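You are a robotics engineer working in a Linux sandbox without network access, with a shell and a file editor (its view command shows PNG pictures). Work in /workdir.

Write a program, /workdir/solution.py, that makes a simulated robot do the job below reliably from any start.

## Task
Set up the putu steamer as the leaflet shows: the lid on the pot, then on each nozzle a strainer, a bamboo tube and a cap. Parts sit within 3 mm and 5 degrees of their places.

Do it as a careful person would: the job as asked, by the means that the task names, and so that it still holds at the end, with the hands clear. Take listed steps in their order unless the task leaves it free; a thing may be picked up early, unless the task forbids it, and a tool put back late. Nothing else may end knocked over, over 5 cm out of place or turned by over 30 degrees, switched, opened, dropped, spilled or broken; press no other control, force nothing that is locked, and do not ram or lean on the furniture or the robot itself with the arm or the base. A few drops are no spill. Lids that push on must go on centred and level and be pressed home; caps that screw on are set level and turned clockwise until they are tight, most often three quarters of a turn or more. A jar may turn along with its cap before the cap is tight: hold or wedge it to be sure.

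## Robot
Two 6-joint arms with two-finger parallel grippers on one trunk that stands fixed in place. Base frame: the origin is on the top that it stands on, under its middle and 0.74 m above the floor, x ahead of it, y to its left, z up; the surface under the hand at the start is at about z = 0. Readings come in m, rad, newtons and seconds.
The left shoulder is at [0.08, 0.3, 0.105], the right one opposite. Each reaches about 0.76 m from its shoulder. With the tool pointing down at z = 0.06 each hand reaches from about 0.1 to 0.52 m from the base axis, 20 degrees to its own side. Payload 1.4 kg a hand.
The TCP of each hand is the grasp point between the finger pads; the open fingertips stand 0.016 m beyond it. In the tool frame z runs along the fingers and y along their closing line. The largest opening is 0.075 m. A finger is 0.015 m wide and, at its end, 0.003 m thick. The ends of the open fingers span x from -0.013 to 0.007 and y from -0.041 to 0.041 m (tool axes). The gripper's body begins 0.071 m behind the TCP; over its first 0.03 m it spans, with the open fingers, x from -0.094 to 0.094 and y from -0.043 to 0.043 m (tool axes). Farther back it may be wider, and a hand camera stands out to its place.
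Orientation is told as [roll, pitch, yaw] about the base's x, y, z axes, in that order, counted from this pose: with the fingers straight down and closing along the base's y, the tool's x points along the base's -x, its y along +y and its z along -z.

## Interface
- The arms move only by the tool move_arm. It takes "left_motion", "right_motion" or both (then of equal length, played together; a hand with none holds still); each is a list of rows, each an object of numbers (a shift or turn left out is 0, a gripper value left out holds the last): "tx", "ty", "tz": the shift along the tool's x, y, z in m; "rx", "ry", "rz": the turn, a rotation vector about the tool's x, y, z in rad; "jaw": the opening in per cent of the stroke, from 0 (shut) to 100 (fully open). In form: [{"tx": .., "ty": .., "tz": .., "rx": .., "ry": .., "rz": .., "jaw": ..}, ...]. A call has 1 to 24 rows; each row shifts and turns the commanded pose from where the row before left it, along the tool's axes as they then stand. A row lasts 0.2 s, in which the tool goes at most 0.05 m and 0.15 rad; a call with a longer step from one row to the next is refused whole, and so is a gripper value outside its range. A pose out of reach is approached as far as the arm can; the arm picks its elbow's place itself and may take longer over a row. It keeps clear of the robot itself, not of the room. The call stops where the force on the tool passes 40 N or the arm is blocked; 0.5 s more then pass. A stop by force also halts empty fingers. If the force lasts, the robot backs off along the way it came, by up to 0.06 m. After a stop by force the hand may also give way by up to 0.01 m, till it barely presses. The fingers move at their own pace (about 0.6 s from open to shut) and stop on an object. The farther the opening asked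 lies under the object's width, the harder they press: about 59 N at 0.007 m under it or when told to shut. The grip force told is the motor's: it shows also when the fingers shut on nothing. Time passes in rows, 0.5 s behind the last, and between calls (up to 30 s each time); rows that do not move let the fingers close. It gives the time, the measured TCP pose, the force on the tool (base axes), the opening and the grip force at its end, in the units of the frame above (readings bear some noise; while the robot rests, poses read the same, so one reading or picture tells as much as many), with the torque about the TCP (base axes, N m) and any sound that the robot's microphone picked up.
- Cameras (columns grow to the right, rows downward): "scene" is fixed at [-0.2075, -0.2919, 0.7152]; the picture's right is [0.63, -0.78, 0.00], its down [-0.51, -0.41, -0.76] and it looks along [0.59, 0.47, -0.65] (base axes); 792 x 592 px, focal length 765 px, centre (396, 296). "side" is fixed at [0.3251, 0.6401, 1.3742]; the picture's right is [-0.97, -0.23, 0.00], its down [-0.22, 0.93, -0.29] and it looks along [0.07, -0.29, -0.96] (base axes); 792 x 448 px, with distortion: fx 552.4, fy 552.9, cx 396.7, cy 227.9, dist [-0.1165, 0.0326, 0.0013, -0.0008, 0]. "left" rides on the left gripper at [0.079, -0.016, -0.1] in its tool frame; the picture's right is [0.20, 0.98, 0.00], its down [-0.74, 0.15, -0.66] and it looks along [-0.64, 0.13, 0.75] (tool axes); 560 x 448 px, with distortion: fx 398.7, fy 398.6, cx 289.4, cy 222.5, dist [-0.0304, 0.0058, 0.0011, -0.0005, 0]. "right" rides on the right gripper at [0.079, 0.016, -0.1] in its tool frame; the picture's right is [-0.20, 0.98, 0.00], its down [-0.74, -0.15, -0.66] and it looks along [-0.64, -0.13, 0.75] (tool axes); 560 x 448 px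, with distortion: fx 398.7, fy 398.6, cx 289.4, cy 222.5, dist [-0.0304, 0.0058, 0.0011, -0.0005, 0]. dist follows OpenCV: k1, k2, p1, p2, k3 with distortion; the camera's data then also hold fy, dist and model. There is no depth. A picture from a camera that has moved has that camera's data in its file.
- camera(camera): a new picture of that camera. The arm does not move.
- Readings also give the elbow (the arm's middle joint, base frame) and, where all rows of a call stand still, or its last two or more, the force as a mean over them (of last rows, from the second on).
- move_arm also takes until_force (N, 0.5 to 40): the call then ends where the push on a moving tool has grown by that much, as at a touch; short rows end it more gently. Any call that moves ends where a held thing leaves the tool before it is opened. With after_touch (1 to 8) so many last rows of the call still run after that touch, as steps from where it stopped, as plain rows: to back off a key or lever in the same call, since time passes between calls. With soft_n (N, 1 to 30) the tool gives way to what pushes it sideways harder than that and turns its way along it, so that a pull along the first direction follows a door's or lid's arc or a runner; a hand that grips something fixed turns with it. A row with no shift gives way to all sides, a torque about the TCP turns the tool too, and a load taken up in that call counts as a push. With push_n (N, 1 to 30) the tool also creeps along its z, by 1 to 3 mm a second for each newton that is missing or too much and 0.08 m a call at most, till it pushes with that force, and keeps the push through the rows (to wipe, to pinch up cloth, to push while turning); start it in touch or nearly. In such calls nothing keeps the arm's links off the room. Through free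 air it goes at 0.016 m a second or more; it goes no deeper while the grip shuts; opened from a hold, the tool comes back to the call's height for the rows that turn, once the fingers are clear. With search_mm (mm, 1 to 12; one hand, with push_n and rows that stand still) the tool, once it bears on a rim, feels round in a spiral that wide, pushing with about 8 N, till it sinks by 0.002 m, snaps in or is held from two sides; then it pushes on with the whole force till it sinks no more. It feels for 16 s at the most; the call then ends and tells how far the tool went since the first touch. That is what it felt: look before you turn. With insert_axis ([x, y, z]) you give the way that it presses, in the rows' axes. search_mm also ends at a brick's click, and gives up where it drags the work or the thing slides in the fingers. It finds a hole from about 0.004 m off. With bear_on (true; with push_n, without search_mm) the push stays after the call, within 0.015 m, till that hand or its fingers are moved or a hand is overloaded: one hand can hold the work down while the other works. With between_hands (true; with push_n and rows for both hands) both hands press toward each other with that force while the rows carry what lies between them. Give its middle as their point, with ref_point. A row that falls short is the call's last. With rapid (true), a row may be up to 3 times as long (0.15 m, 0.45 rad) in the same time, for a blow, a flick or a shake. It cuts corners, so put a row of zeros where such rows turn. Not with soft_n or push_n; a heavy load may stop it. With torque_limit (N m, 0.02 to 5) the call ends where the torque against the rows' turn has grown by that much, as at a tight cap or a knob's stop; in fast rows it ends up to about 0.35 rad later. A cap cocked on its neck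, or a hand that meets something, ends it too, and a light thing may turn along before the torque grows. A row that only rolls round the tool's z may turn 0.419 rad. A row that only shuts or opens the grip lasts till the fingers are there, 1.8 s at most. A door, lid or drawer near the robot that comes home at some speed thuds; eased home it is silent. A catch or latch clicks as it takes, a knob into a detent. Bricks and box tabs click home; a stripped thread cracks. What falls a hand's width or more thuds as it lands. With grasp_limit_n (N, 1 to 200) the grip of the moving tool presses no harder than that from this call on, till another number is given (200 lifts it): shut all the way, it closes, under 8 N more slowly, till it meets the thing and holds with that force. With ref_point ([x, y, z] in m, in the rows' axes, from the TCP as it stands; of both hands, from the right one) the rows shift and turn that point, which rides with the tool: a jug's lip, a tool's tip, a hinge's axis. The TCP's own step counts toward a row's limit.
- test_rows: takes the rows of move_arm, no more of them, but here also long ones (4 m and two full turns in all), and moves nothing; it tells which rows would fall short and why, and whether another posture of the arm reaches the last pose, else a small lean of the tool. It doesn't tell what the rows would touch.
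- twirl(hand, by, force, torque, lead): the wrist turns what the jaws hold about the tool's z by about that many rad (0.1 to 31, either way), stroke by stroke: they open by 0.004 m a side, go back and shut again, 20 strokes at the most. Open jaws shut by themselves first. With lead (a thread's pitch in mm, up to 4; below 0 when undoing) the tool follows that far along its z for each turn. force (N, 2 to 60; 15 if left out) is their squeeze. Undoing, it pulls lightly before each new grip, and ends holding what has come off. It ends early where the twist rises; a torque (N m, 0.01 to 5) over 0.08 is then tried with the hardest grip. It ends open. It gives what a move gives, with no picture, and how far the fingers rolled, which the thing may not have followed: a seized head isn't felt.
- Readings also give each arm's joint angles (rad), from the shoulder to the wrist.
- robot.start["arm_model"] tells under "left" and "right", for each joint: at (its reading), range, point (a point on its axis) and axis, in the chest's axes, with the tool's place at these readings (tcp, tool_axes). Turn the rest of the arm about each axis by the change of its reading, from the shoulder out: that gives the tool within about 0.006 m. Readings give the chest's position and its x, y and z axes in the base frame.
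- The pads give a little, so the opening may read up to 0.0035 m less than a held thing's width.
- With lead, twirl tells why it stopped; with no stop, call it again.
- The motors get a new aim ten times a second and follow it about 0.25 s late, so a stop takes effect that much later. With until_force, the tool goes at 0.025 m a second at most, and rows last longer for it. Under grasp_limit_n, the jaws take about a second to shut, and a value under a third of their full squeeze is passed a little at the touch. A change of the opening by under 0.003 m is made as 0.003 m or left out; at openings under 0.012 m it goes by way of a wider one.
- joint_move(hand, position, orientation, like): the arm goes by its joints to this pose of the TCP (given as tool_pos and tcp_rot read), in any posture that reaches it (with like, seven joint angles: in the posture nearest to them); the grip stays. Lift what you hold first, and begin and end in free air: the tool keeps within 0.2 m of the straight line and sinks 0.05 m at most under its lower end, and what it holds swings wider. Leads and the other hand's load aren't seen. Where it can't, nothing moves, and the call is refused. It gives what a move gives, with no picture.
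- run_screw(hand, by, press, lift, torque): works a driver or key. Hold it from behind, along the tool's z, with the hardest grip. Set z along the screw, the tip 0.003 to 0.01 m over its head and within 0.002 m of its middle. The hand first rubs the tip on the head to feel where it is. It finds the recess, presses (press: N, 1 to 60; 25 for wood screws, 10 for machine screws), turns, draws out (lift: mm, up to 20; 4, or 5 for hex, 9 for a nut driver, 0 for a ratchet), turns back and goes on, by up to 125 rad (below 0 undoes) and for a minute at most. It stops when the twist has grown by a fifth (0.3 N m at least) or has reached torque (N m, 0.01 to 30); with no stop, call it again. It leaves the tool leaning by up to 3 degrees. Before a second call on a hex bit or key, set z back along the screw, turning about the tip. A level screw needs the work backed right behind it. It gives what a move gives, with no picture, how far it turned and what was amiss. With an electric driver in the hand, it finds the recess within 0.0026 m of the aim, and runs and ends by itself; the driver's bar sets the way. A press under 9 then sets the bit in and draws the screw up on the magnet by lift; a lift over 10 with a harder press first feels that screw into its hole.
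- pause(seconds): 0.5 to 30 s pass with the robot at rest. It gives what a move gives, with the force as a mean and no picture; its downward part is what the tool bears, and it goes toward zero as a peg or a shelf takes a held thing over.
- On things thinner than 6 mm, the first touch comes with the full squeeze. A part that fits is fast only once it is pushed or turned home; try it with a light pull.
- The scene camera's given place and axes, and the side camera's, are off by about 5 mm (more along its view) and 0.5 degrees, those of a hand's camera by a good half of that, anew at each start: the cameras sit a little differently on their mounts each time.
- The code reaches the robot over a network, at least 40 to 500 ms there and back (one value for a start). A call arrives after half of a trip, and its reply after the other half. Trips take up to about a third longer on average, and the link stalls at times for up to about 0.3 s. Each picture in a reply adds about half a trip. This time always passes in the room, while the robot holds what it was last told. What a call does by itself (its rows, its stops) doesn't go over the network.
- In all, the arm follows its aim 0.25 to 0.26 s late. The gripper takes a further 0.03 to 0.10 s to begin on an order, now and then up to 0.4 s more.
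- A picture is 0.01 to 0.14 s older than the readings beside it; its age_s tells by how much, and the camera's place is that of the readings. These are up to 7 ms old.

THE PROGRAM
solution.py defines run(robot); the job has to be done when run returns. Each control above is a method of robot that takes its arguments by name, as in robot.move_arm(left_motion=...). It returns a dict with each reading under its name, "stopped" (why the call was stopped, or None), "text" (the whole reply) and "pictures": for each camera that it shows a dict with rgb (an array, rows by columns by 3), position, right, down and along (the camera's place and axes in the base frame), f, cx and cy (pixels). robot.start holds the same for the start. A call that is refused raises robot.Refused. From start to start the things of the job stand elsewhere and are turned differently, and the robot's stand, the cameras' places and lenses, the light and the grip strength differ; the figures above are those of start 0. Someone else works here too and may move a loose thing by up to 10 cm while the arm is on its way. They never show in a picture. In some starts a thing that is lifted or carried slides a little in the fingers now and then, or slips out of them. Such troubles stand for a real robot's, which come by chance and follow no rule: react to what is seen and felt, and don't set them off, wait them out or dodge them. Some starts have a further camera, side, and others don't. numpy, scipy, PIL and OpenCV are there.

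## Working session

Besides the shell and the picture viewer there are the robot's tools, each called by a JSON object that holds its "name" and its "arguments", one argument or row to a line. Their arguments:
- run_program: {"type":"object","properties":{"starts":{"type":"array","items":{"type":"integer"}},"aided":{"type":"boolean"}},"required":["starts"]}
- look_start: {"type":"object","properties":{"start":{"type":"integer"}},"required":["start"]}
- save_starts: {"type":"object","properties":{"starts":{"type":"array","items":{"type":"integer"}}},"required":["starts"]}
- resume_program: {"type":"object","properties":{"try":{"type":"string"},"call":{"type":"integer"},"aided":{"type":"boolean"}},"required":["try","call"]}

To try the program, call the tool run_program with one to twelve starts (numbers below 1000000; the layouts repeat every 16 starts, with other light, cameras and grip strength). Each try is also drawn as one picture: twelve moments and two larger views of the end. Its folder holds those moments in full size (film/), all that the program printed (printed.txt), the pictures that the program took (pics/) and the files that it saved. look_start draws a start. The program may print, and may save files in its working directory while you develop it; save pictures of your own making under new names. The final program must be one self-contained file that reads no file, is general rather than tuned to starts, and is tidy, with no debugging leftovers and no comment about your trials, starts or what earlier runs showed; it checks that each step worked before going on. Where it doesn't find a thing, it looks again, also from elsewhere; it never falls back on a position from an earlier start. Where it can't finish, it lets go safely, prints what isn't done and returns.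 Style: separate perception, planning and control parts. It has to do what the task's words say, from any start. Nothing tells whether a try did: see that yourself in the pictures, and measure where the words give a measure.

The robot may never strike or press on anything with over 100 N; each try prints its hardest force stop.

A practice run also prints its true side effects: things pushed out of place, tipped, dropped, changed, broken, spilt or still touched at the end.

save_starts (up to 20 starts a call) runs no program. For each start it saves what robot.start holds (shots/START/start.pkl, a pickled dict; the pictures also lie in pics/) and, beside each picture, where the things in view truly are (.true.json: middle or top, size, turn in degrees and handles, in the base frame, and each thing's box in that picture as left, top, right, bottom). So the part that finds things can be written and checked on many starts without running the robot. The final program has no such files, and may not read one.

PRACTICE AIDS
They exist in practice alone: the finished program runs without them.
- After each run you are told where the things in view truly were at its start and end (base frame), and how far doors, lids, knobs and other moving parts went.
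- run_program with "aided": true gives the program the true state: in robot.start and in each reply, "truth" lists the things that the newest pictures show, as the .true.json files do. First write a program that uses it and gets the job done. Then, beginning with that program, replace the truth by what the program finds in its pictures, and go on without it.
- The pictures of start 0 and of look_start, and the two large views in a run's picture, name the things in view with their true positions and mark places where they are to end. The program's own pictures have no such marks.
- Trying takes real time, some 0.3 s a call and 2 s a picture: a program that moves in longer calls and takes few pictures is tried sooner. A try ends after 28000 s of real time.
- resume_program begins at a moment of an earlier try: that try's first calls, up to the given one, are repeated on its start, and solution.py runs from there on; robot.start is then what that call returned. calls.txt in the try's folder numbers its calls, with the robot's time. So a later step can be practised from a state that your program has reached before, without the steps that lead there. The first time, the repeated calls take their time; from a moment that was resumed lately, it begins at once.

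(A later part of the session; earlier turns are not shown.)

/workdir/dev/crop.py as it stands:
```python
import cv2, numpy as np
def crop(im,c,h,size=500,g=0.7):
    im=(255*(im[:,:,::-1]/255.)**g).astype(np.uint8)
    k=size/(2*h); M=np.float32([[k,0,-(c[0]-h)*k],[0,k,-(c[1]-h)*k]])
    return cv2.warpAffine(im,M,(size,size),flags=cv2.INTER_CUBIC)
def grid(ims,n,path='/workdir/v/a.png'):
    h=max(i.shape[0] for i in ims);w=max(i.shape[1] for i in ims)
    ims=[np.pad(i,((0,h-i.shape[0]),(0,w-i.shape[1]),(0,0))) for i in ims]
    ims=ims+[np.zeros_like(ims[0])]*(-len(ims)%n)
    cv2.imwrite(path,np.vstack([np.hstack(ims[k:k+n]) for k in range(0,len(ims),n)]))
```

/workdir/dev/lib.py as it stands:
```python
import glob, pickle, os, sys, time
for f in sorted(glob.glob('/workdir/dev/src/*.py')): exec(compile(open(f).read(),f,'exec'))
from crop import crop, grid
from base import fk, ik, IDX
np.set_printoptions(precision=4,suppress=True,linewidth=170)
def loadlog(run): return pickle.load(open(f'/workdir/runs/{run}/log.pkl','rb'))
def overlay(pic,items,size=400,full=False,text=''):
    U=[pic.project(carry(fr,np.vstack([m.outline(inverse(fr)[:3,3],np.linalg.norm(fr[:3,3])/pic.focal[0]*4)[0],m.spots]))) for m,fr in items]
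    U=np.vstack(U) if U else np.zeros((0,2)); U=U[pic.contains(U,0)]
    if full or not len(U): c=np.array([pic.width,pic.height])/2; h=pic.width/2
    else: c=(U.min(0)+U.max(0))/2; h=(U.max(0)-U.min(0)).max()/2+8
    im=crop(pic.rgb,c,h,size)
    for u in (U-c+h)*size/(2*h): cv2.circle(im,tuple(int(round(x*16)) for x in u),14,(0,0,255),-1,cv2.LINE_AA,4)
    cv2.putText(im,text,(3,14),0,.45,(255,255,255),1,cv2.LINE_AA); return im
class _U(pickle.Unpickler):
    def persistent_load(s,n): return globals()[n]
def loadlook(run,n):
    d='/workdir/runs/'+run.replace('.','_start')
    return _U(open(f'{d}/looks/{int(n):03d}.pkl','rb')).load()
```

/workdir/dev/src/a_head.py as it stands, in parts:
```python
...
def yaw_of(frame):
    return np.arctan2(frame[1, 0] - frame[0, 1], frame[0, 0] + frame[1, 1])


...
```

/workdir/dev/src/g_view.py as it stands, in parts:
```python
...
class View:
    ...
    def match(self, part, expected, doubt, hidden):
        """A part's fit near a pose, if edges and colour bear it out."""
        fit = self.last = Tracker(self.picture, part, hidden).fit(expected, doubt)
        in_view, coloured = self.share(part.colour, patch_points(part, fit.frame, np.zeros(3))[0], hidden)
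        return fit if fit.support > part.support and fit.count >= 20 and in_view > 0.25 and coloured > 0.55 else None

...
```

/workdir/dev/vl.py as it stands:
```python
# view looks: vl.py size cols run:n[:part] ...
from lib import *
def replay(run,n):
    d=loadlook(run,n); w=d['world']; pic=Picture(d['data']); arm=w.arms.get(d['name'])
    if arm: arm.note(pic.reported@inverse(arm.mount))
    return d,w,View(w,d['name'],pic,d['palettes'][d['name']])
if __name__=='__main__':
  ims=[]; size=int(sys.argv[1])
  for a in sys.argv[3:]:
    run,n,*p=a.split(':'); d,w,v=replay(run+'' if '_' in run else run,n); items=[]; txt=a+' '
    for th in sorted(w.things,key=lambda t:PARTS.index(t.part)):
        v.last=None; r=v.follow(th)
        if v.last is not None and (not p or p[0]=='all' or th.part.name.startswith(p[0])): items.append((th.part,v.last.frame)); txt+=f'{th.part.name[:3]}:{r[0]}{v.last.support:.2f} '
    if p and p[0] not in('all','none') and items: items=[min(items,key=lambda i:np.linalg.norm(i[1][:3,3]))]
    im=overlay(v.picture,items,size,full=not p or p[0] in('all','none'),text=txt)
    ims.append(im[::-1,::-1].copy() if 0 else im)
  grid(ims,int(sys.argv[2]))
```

View /workdir/v/a.png

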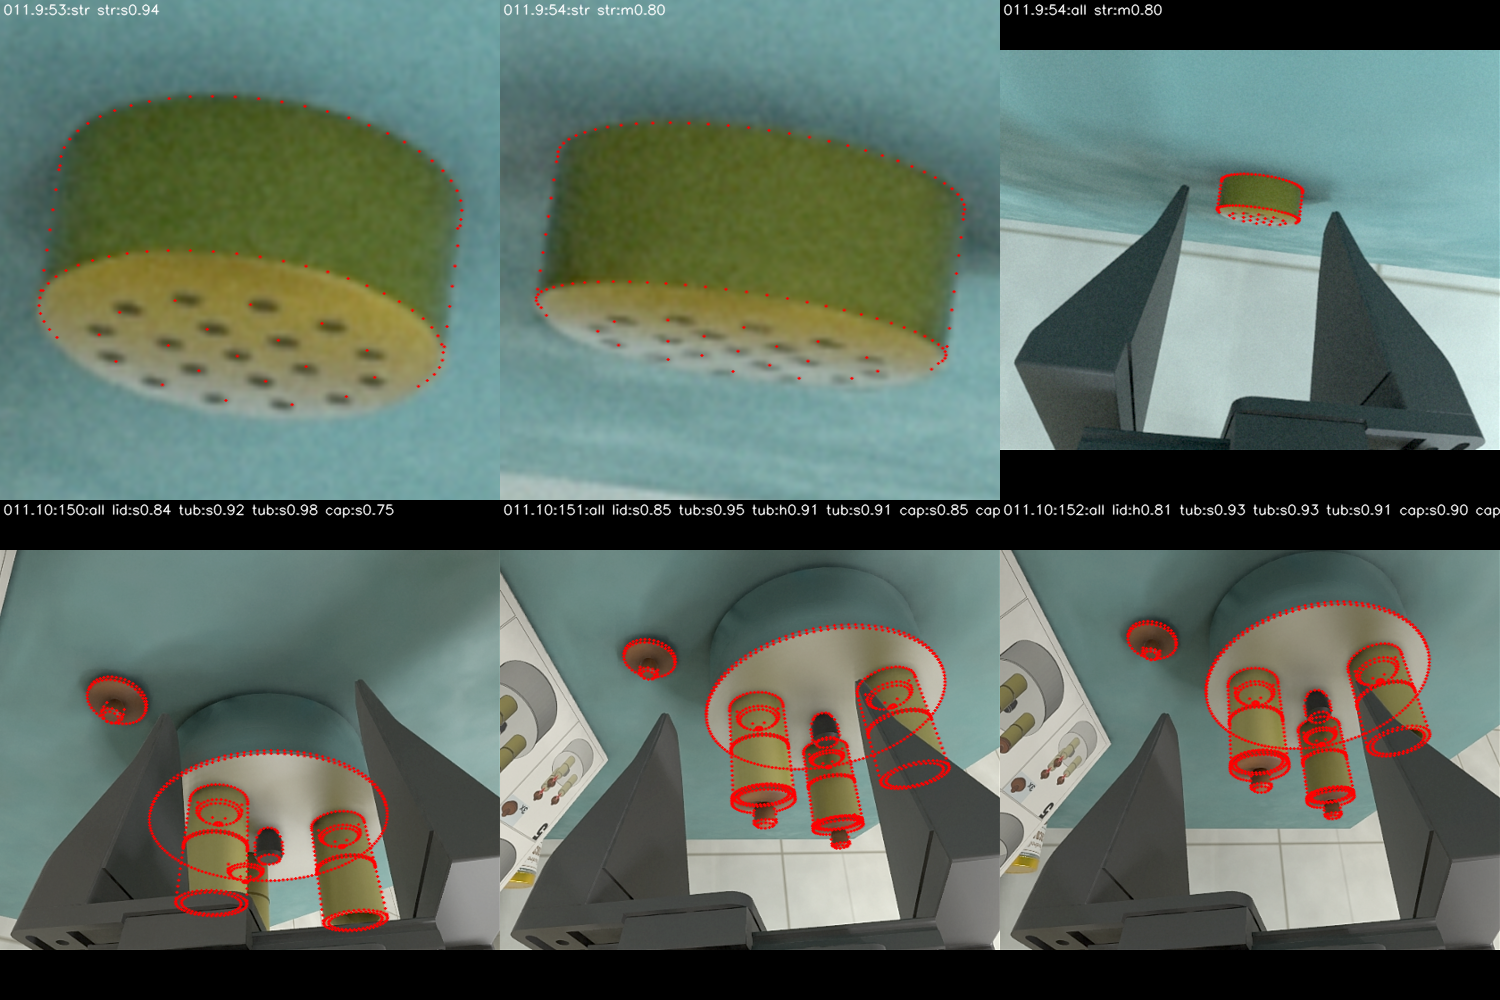

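```bash
cd /workdir/dev; cat > /tmp/p3.py <<'E'
import sys; sys.path.insert(0,'/workdir/dev')
from lib import *
run=sys.argv[1]; last=None
for f in sorted(glob.glob('/workdir/runs/'+run.replace('.','_start')+'/looks/*.pkl')):
    n=int(f[-7:-4]); d=loadlook(run,n)
    for t in d['truth']:
        if sys.argv[2] in t['name']:
            if last is None or np.abs(np.array(t['centre'])-last).max()>0.0012: print(n,d['name'],t['centre'],t.get('yaw',t.get('turn')),t.get('tilt'), 'est',None if d['world'].leaflet is None else (d['world'].leaflet[:2,3],round(np.degrees(yaw_of(d['world'].leaflet))))); last=np.array(t['centre'])
E
python /tmp/p3.py 011.5 leaflet; sed -n 48,106p /workdir/runs/011_start10/log.txt | cut -c1-150
```

```text
1 scene [0.573, -0.1, 0.133] -146.0 0 est None
6 right [0.559, -0.085, 0.133] -151.0 0 est (array([ 0.5407, -0.1103]), -147)
  #20 scene c39 0.3s tub:0.83[-0 2 0] tub:0.77[1 2 -0] tub:0.87[-1 1 0] cap:0.79[0 2 -0] cap:0.64[-0 2 0] str:0.90[-0 1 -1] str:0.96[-0 2 -0]
  #21 side c40 0.3s lid*:0.79[-1 2 0]t1 tub:0.71[1 2 -0] tub:0.82[-1 1 0] cap:0.66[0 3 -0] cap:0.56[-0 2 0] str:0.99[0 3 -0] str:0.99[-0 2 -0]
    c41 96s l m5 at[384.3 9.1 105.8] t54 err[-1.5 0.7 0.5] F[-1 -0 -4] gap23.4 
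    c42 97s l m4 at[385.0 8.5 106.1] t54 err[-0.8 0.1 0.8] F[1 -1 -4] gap23.4 
    c43 99s l m4 at[385.0 8.4 105.6] t54 err[-0.8 0.0 0.3] F[0 0 -4] gap23.4 
  #22 left c44 0.5s lid*:0.66[0 4 -1]
  #23 scene c45 0.4s tub:0.83[-0 2 0] tub:0.77[1 2 -0] tub:0.88[-1 1 0] cap:0.81[0 2 -0] cap:0.66[-0 2 0] str:0.94[-0 1 -1] str:0.98[-0 2 -0]
  #24 side c46 0.3s lid*:0.84[-1 3 -0] tub:0.69[1 2 -0] tub:0.81[-1 1 0] cap:0.66[1 3 -0] cap:0.63[-0 2 0] str:0.99[0 2 -0] str:0.99[-0 2 -0]
      miss [-0.9 -0.3 12.8] lean 0.3
    c47 104s l m8 at[386.6 7.8 98.1] t56 err[0.5 -0.5 8.8] F[-2 1 -2] gap23.4 
  #25 left c48 0.4s lid*:0.67[-0 3 -1]t2
  #26 scene c49 0.4s tub:0.80[-0 2 0] tub:0.77[1 2 -0] tub:0.87[-1 1 0] cap:0.79[0 2 -0] cap:0.58[-0 2 0] str:0.94[-0 1 -1] str:0.98[-0 2 -0]
  #27 side c50 0.3s lid*:0.85[-1 2 -1]t2 tub:0.69[1 2 0] tub:0.80[-1 1 0] cap:0.71[1 3 -0] cap:0.65[-0 2 0] str:0.99[0 3 -0] str:0.99[-0 2 -0]
      miss [1.3 -1.2 5.3] lean 1.3
    c51 112s l m19 at[387.8 6.4 97.1] t56 err[1.7 -1.8 8.2] F[-2 2 -2] gap23.4 
  #28 left c52 0.5s lid*:0.73[-1 3 -1]t2
  #29 scene c53 0.3s tub:0.79[-0 2 0] tub:0.78[1 2 0] tub:0.87[-1 1 0] cap:0.80[0 2 -0] cap:0.61[-0 2 0] str:0.94[-0 1 -1] str:0.99[-0 2 -0]
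  #30 side c54 0.2s lid*:0.82[-1 2 -1]t2 tub:0.68[1 2 0] tub:0.81[-1 1 0] cap:0.71[1 3 -0] cap:0.57[-0 2 0] str:0.99[-0 3 -0] str:0.99[-0 2 -0]
      miss [3.1 -2.1 4.5] lean 1.9
    c55 117s l m7 at[387.0 7.7 98.4] t55 err[-0.9 0.5 -9.5] F[-1 -0 -5] gap23.4 
    c56 119s l m5 at[386.2 8.9 99.7] t54 err[0.2 -0.1 -5.8] F[0 -0 -5] gap23.4 
    c57 121s l m4 at[385.9 9.0 101.6] t54 err[-0.3 -0.0 -3.9] F[0 -0 -5] gap23.4 
    c58 122s l m4 at[385.8 9.2 104.8] t54 err[-0.5 0.3 -0.5] F[-3 2 -6] gap23.4 
    c59 124s l m4 at[385.6 9.2 105.3] t54 err[-0.7 0.2 -0.0] F[0 0 -6] gap23.4 
    c60 126s l m4 at[387.0 8.3 107.0] t55 err[0.5 -0.7 2.2] F[1 -0 -4] gap23.4 
  #31 left c61 0.4s lid*:0.68[0 4 1]t1
  #32 scene c62 0.4s lid*:0.74[-1 3 1]t1 tub:0.82[-0 2 0] tub:0.78[1 2 0] tub:0.87[-1 1 0] cap:0.79[0 2 -0] cap:0.66[-0 2 0] str:0.94[-0 1 -1] str:0.9
  #33 side c63 0.2s lid*:0.84[-1 3 1]t1 tub:0.69[1 3 0] tub:0.79[-1 1 0] cap:0.64[1 3 -0] cap:0.58[-0 2 0] str:0.96[0 3 -0] str:0.99[-0 2 -0]
      miss [0.7 -1.2 14.2] lean 0.6
    c64 130s l m4 at[386.0 7.6 106.3] t55 err[-0.1 -0.8 1.4] F[0 -1 -5] gap23.4 
    c65 132s l m4 at[386.7 8.9 106.6] t55 err[0.4 0.3 1.7] F[1 -1 -4] gap23.4 
    c66 134s l m4 at[385.8 9.7 105.3] t54 err[-0.6 0.7 0.1] F[1 0 -5] gap23.4 
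    c67 135s l m4 at[385.8 9.4 105.5] t54 err[-0.6 0.4 0.3] F[-2 1 -4] gap23.4 
    c68 137s l m4 at[386.3 9.5 105.2] t54 err[-0.1 0.4 0.1] F[-1 1 -4] gap23.4 
  #34 left c69 0.5s lid*:0.72[-1 4 -0]
  #35 scene c70 0.5s tub:0.80[-0 2 0] tub:0.77[1 3 0] tub:0.88[-1 1 0] cap:0.78[0 2 -0] cap:0.66[-0 2 0] str:0.92[-0 1 -1] str:0.99[-0 2 -0]
  #36 side c71 0.3s lid*:0.82[-1 3 -0] tub:0.71[1 3 0] tub:0.80[-1 1 0] cap:0.67[1 3 -0] cap:0.67[-0 2 0] str:0.99[0 3 -0] str:0.99[-0 2 -0]
      miss [0.5 1.1 12.0] lean 0.1
    c72 143s l m8 at[387.7 8.0 97.5] t55 err[1.4 -0.4 7.9] F[-3 1 -2] gap23.4 
  #37 left c73 0.5s lid*:0.73[-0 3 0]t2
  #38 scene c74 0.4s tub:0.81[-0 2 0] tub:0.79[1 3 0] tub:0.88[-1 1 0] cap:0.80[0 2 -0] cap:0.62[-0 2 0] str:0.88[-0 1 -1] str:0.99[-0 2 -0]
  #39 side c75 0.3s lid*:0.81[-1 3 0]t2 tub:0.71[1 3 0] tub:0.80[-1 1 0] cap:0.67[1 3 -0] cap:0.63[-0 2 0] str:0.99[-0 3 -0] str:0.99[-0 2 -0]
      miss [2.5 -0.8 4.3] lean 1.4
    c76 150s l m15 at[389.5 6.6 94.0] t53 err[-3.7 -0.5 3.5] F[-5 2 -1] gap23.4 
    c77 153s l m15 at[389.5 6.8 94.7] t54 err[2.8 -2.1 5.1] F[-2 0 -5] gap23.4 
  #40 left c78 0.3s lid*:0.70[0 4 0]
  #41 scene c79 0.4s lid*:0.78[-0 3 1] tub:0.80[-0 2 0] tub:0.77[1 3 0] tub:0.86[-1 1 0] cap:0.81[0 2 -0] cap:0.65[-0 2 0] str:0.92[-0 1 -1] str:0.98[
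  #42 side c80 0.2s lid*:0.82[-0 3 1] tub:0.77[-0 2 0] tub:0.66[1 3 0] tub:0.78[-1 1 0] cap:0.67[0 4 -0] cap:0.61[-0 2 0] str:0.99[-0 3 -0] str:0.99[-
      miss [3.4 -2.4 2.2] lean 0.2
release lid[0.398 -0.000 0.069] seatNone (cpu 32)
    c81 159s l m9 at[389.0 5.9 95.3] t54 err[-1.2 0.3 -1.9] F[-2 1 -1] gap23.4 
    c82 160s l m1 at[391.7 4.6 98.4] t55 err[1.4 -1.2 1.2] F[0 2 -0] gap36.2 
    c83 163s l m9 at[378.6 17.2 138.7] t55 err[4.0 -1.4 -1.2] F[-1 -0 -1] gap36.2 
  #43 left c84 0.8s lid:0.72[-1 2 0]
      miss [3.1 -2.3 1.2] lean 0.1
TROUBLE the lid doesn't sit right
recover (cpu 33)
    c85 165s l m1 at[378.9 17.5 139.7] t55 err[4.5 -1.2 0.2] F[0 0 -1] gap60.2 
    c86 168s l m7 at[370.2 26.0 169.3] t56 err[3.8 -1.2 -1.1] F[0 -1 -0] gap60.2 
```

```bash
cd /workdir/dev; head -13 /workdir/runs/011_start5/log.txt | cut -c1-130; python vl.py 500 3 011.5:1:none 011.5:2:none 011.5:4:none 011.5:6:none 011.5:7:none 011.5:8:none; cat > /tmp/p4.py <<'E'
import sys; sys.path.insert(0,'/workdir/dev')
from lib import *
for f in sorted(glob.glob('/workdir/shots/*/start.pkl'),key=lambda f:int(f.split('/')[-2])):
    s=pickle.load(open(f,'rb')); print(f.split('/')[-2],*[(np.round(s[a+'_tool_pos'],2),np.round(np.degrees(s[a+'_tcp_rot']))) for a in('left','right')],'side' in s['pictures'])
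E
python /tmp/p4.py | sed 's/array//g' | head -20
```

```text
begin (cpu 0)
  #1 scene c0 2.0s NEW:pot[0.33 0.24 0.00][-19 -4 -1] NEW:tub[0.37 -0.04 0.00][-17 -8 0] NEW:cap[0.19 -0.14 0.00][-15 -9 0]
  #2 side c0 1.1s pot:0.84[-19 -4 -1] tub:0.79[-17 -8 0] cap:0.86[-15 -9 0] NEW:tub[0.52 0.11 0.00][3 2 0] NEW:tub[0.24 0.01 0.00]
  #3 left c0 0.9s pot:0.67[-6 -0 -1] NEW:str[0.43 0.45 0.00][-8 -1 -0] NEW:str[0.49 0.51 -0.00][-9 -2 -1] DEL:str[0.44 0.46 0.00] 
  #4 right c0 0.5s
    c1 5s l j0 at[390.7 295.1 116.6] t-2 err F[1 0 1] gap75.0 
    c2 8s l m8 at[372.7 295.9 207.7] t14 err[0.2 0.7 -1.2] F[-1 1 -0] gap75.0 
  #5 left c3 1.5s pot:HIDDEN0.97 tub:0.87[-9 1 -0] str:0.93s19[-6 2 -0] str:0.91[-6 1 -1] NEW:lid[0.60 0.32 -0.00][-8 -0 -1]
    c4 10s r j0 at[392.4 -298.3 112.9] t-4 err F[-1 0 1] gap75.0 
    c5 13s r m8 at[376.3 -299.3 202.5] t13 err[1.5 -0.9 -3.8] F[0 -0 -2] gap75.0 
  #6 right c6 0.2s
rest (cpu 6)
    c7 15s r m8 at[328.4 -300.1 254.0] t35 err[-0.4 -0.1 -0.4] F[1 1 1] gap75.0 
0 (([0.4 , 0.3 , 0.11]), ([-0.,  1., -0.])) (([ 0.39, -0.3 ,  0.12]), ([ 0.,  3., -0.])) True
1 (([0.4 , 0.3 , 0.11]), ([-0.,  2.,  0.])) (([ 0.38, -0.22,  0.12]), ([-0.,  3., -0.])) True
2 (([0.4 , 0.3 , 0.11]), ([-0.,  1.,  0.])) (([ 0.4 , -0.3 ,  0.12]), ([0., 2., 0.])) True
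3 (([0.19, 0.63, 0.11]), ([1., 0., 0.])) (([ 0.4 , -0.3 ,  0.12]), ([ 0.,  2., -1.])) True
4 (([0.4 , 0.3 , 0.11]), ([-0.,  1.,  0.])) (([ 0.4 , -0.3 ,  0.12]), ([ 0.,  2., -0.])) True
5 (([0.4 , 0.3 , 0.11]), ([-0.,  1.,  0.])) (([ 0.4 , -0.3 ,  0.12]), ([0., 2., 0.])) True
6 (([0.19, 0.63, 0.11]), ([1., 0., 0.])) (([ 0.4 , -0.3 ,  0.12]), ([ 0.,  2., -0.])) True
7 (([0.4 , 0.3 , 0.12]), ([-0.,  2.,  0.])) (([ 0.4 , -0.3 ,  0.12]), ([ 0.,  2., -0.])) True
8 (([0.4 , 0.3 , 0.11]), ([-0.,  1., -0.])) (([ 0.4 , -0.3 ,  0.12]), ([ 0.,  2., -0.])) True
9 (([0.19, 0.63, 0.11]), ([1., 0., 0.])) (([ 0.31, -0.3 ,  0.12]), ([ 0.,  1., -0.])) True
10 (([0.4 , 0.3 , 0.11]), ([-0.,  1.,  0.])) (([ 0.39, -0.22,  0.12]), ([-0.,  2.,  0.])) True
11 (([0.4 , 0.3 , 0.12]), ([-0.,  1., -0.])) (([ 0.31, -0.3 ,  0.12]), ([ 0.,  2., -0.])) True
12 (([0.19, 0.63, 0.11]), ([1., 0., 0.])) (([ 0.4 , -0.3 ,  0.12]), ([0., 2., 0.])) True
13 (([0.19, 0.63, 0.11]), ([1., 0., 0.])) (([ 0.4 , -0.3 ,  0.12]), ([ 0.,  2., -0.])) True
14 (([0.4 , 0.3 , 0.11]), ([-0.,  2.,  0.])) (([ 0.31, -0.3 ,  0.12]), ([0., 1., 1.])) True
15 (([0.19, 0.63, 0.11]), ([1., 0., 0.])) (([ 0.4 , -0.3 ,  0.12]), ([ 0.,  2., -0.])) True
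16 (([0.4 , 0.3 , 0.11]), ([-0.,  1., -0.])) (([ 0.39, -0.3 ,  0.12]), ([ 0.,  3., -0.])) True
17 (([0.4 , 0.3 , 0.11]), ([-0.,  2.,  0.])) (([ 0.38, -0.22,  0.12]), ([-1.,  3., -0.])) True
18 (([0.4 , 0.3 , 0.11]), ([-0.,  1.,  0.])) (([ 0.4 , -0.3 ,  0.12]), ([0., 2., 0.])) True
19 (([0.19, 0.63, 0.11]), ([1., 0., 0.])) (([ 0.4 , -0.3 ,  0.12]), ([ 0.,  2., -1.])) True
```

View /workdir/v/a.png

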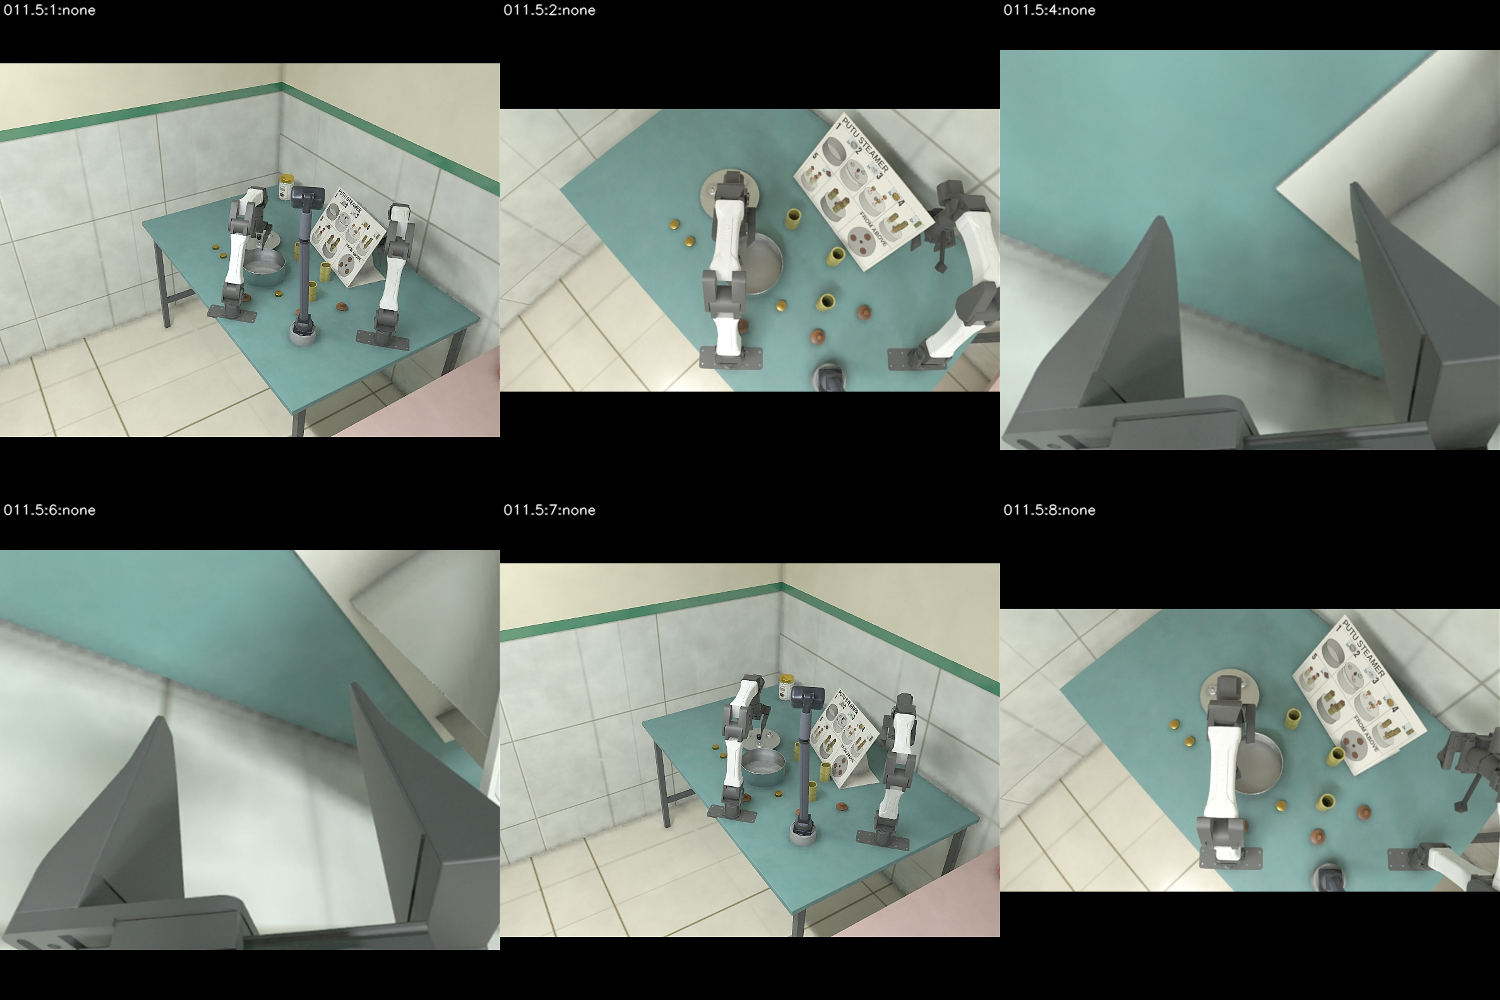

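```bash
cd /workdir/dev; cat > /tmp/p5.py <<'E'
import glob,re,numpy as np,collections
R=collections.defaultdict(list)
for f in sorted(glob.glob('/workdir/runs/0[01]*/log.txt')):
    if int(f.split('/')[-2][:3])<8: continue
    part=None;prev=None;pos=None;tilt=None;att=0
    for l in open(f):
        if l.startswith('put'): part=re.match(r'put (\w+)',l).group(1); prev=None; att=0
        if l.startswith('release'): part=None
        m=re.match(r'\s+c\d+ \d+s (\w) \w+ at\[(\S+) (\S+) (\S+)\] t(\S+)',l)
        if m: pos=np.array([float(m.group(2))-60,float(m.group(3))-(300 if m.group(1)=='l' else -300)]); tilt=m.group(5)
        m=re.match(r'\s+miss \[(\S+) (\S+) (\S+)\] lean (\S+)',l)
        if m and part:
            v=np.array([float(x) for x in m.groups()]); u=pos/np.linalg.norm(pos); w=np.array([v[:2]@u,v[1]*u[0]-v[0]*u[1],v[2],v[3]])
            if prev is not None and prev[2]-w[2]>4 and prev[2]>9:
                R[part].append(np.r_[prev[:2],w,att]); att+=1
                if part=='lid' or w[2]>2.3: print(f.split('/')[-2],part,'r%.0f'%np.linalg.norm(pos),'t'+tilt,prev.round(1),w.round(1))
            prev=w
for p,a in R.items():
    a=np.array(a); print(p,len(a),'mean',a.mean(0).round(2),'sd',a.std(0).round(2),'stuck',(a[:,4]>2.3).sum())
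E
python /tmp/p5.py
```

```text
008_start0 lid r340 t21 [ 0.9 -0.  13.   0.2] [ 1.6 -0.3  5.4  0.9]
008_start0 lid r339 t20 [ 0.  -0.2 11.4  0.2] [-0.6  0.   0.5  0.1]
009_start2 lid r360 t40 [ 0.  -0.8 11.7  0.1] [-0.1  0.2  1.9  0. ]
009_start3 lid r386 t45 [-0.2  0.3 12.3  0.2] [0.8 0.  1.1 0.1]
009_start4 lid r284 t35 [-0.4 -0.5 11.6  0.2] [ 1.1 -0.1  3.9  2. ]
009_start4 lid r283 t34 [-0.2 -0.7 12.   0.1] [-0.5 -0.4  0.6  0.2]
009_start6 lid r281 t40 [-0.7 -0.3 12.   0.1] [ 0.7 -0.3  0.8  0.1]
009_start7 lid r316 t46 [-0.7  0.2 10.7  0.1] [2.3 0.5 4.5 1.1]
009_start7 lid r317 t46 [-0.5  0.  11.5  0.1] [2.3 0.6 4.9 1.3]
009_start7 lid r318 t45 [-0.4  0.  12.4  0.3] [2.9 0.7 4.6 1.4]
009_start8 lid r325 t30 [-0.   0.7 11.4  0.1] [ 0.3 -0.   0.1  0.3]
010_start11 lid r328 t25 [ 0.4 -0.3 11.   0.2] [4.1 0.3 4.8 2.5]
010_start11 lid r325 t22 [-0.6 -0.5 12.1  0.3] [-0.7  1.1  0.7  0.2]
010_start12 lid r347 t30 [-0.3 -0.1 12.5  0.1] [ 0.7 -0.4  1.3  0.3]
010_start13 lid r358 t20 [ 0.5  0.1 11.9  0.1] [ 0.3 -1.1  2.7  1.5]
010_start2 lid r358 t40 [ 0.4 -0.9 12.2  0.1] [ 0.7 -0.1  4.8  1.7]
010_start6 lid r279 t40 [-0.6  0.8 12.5  0.2] [0.2 1.  1.6 0.3]
010_start7 lid r317 t45 [ 0.   0.7 10.2  0.1] [ 1.2  0.5 -0.5  0.2]
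010_start8 lid r327 t22 [ 0.6 -0.9 13.5  0.2] [2.2 0.4 3.6 1.3]
011_start10 lid r438 t56 [-0.5 -0.8 12.8  0.3] [ 1.8 -0.   5.3  1.3]
011_start10 lid r439 t55 [-0.4  1.2 12.   0.1] [2.4 1.1 4.3 1.4]
011_start10 lid r445 t21 [ 0.2  0.6 13.9  0.3] [2.  0.3 2.1 0.1]
011_start10 strainer r471 t36 [-0.2  0.7 10.4  0.1] [-0.2  0.1  5.6  0.5]
011_start14 lid r337 t51 [-0.9  0.4 10.5  0.1] [ 0.9 -0.1  1.3  0.1]
011_start15 lid r234 t45 [-0.1  0.2 12.7  0.1] [0.3 0.5 0.4 0.1]
011_start5 lid r286 t26 [-0.2  0.5 12.5  0.4] [3.1 0.9 5.3 2.5]
011_start9 lid r223 t41 [-0.1 -0.8 10.1  0.1] [ 0.7 -0.7  3.7  1.8]
lid 26 mean [-0.14 -0.05  1.18  0.17  2.68  0.88  0.27] sd [0.44 0.58 1.19 0.54 1.91 0.79 0.52] stuck 13
strainer 49 mean [-0.04 -0.05 -0.3  -0.13  1.01  0.23  0.  ] sd [0.43 0.51 0.27 0.33 0.68 0.13 0.  ] stuck 1
tube 41 mean [ 0.09  0.06  0.33  0.21 -0.1   0.2   0.  ] sd [0.39 0.57 0.45 0.42 0.16 0.14 0.  ] stuck 0
cap 38 mean [-0.2   0.13  0.35  0.28  0.32  0.31  0.  ] sd [0.42 0.5  0.59 0.48 0.35 0.17 0.  ] stuck 0
```

```bash
cd /workdir/dev; cat > /tmp/p6.py <<'E'
import sys; sys.path.insert(0,'/workdir/dev')
from lib import *
last=None
for n in range(82,326):
    d=loadlook('010.8',n)
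    for t in d['truth']:
        if 'tube' in t['name'] and t.get('tilt',0)>20:
            if last is None or np.abs(np.array(t['centre'])-last).max()>0.0012: print(n,d['name'],t['centre'],t.get('tilt')); last=np.array(t['centre'])
E
python /tmp/p6.py | head; python vl.py 500 3 010.8:84:none 010.8:85:none 010.8:88:none; grep -n "tub\[0.1[0-9] -0\.\(1\|2\)" /workdir/runs/010_start8/log.txt | head -3 | cut -c1-40
```

```text
83 left [0.111, -0.188, 0.023] 90
369:  #159 side c306 0.3s lid:0.95[-4 0 
388:  #169 left c323 1.0s tub:MISSED0.30
502:  #245 side c427 0.4s lid:0.91[-3 -1Traceback (most recent call last):
  File "/workdir/dev/vl.py", line 10, in <module>
    run,n,*p=a.split(':'); d,w,v=replay(run+'' if '_' in run else run,n); items=[]; txt=a+' '
                                 ~~~~~~^^^^^^^^^^^^^^^^^^^^^^^^^^^^^^^^^
  File "/workdir/dev/vl.py", line 6, in replay
    return d,w,View(w,d['name'],pic,d['palettes'][d['name']])
               ~~~~^^^^^^^^^^^^^^^^^^^^^^^^^^^^^^^^^^^^^^^^^^
  File "/workdir/dev/src/g_view.py", line 70, in __init__
    self.classes = palette.sort(picture, pixels[picture.contains(pixels) & ~self.hider()(ground)])
                   ~~~~~~~~~~~~^^^^^^^^^^^^^^^^^^^^^^^^^^^^^^^^^^^^^^^^^^^^^^^^^^^^^^^^^^^^^^^^^^^
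  File "/workdir/dev/src/g_view.py", line 31, in sort
    self.samples = np.vstack([self.samples, shown[shown[:, 0] < -0.16]])[-2000:]
                              ^^^^^^^^^^^^
AttributeError: 'Palette' object has no attribute 'samples'
```

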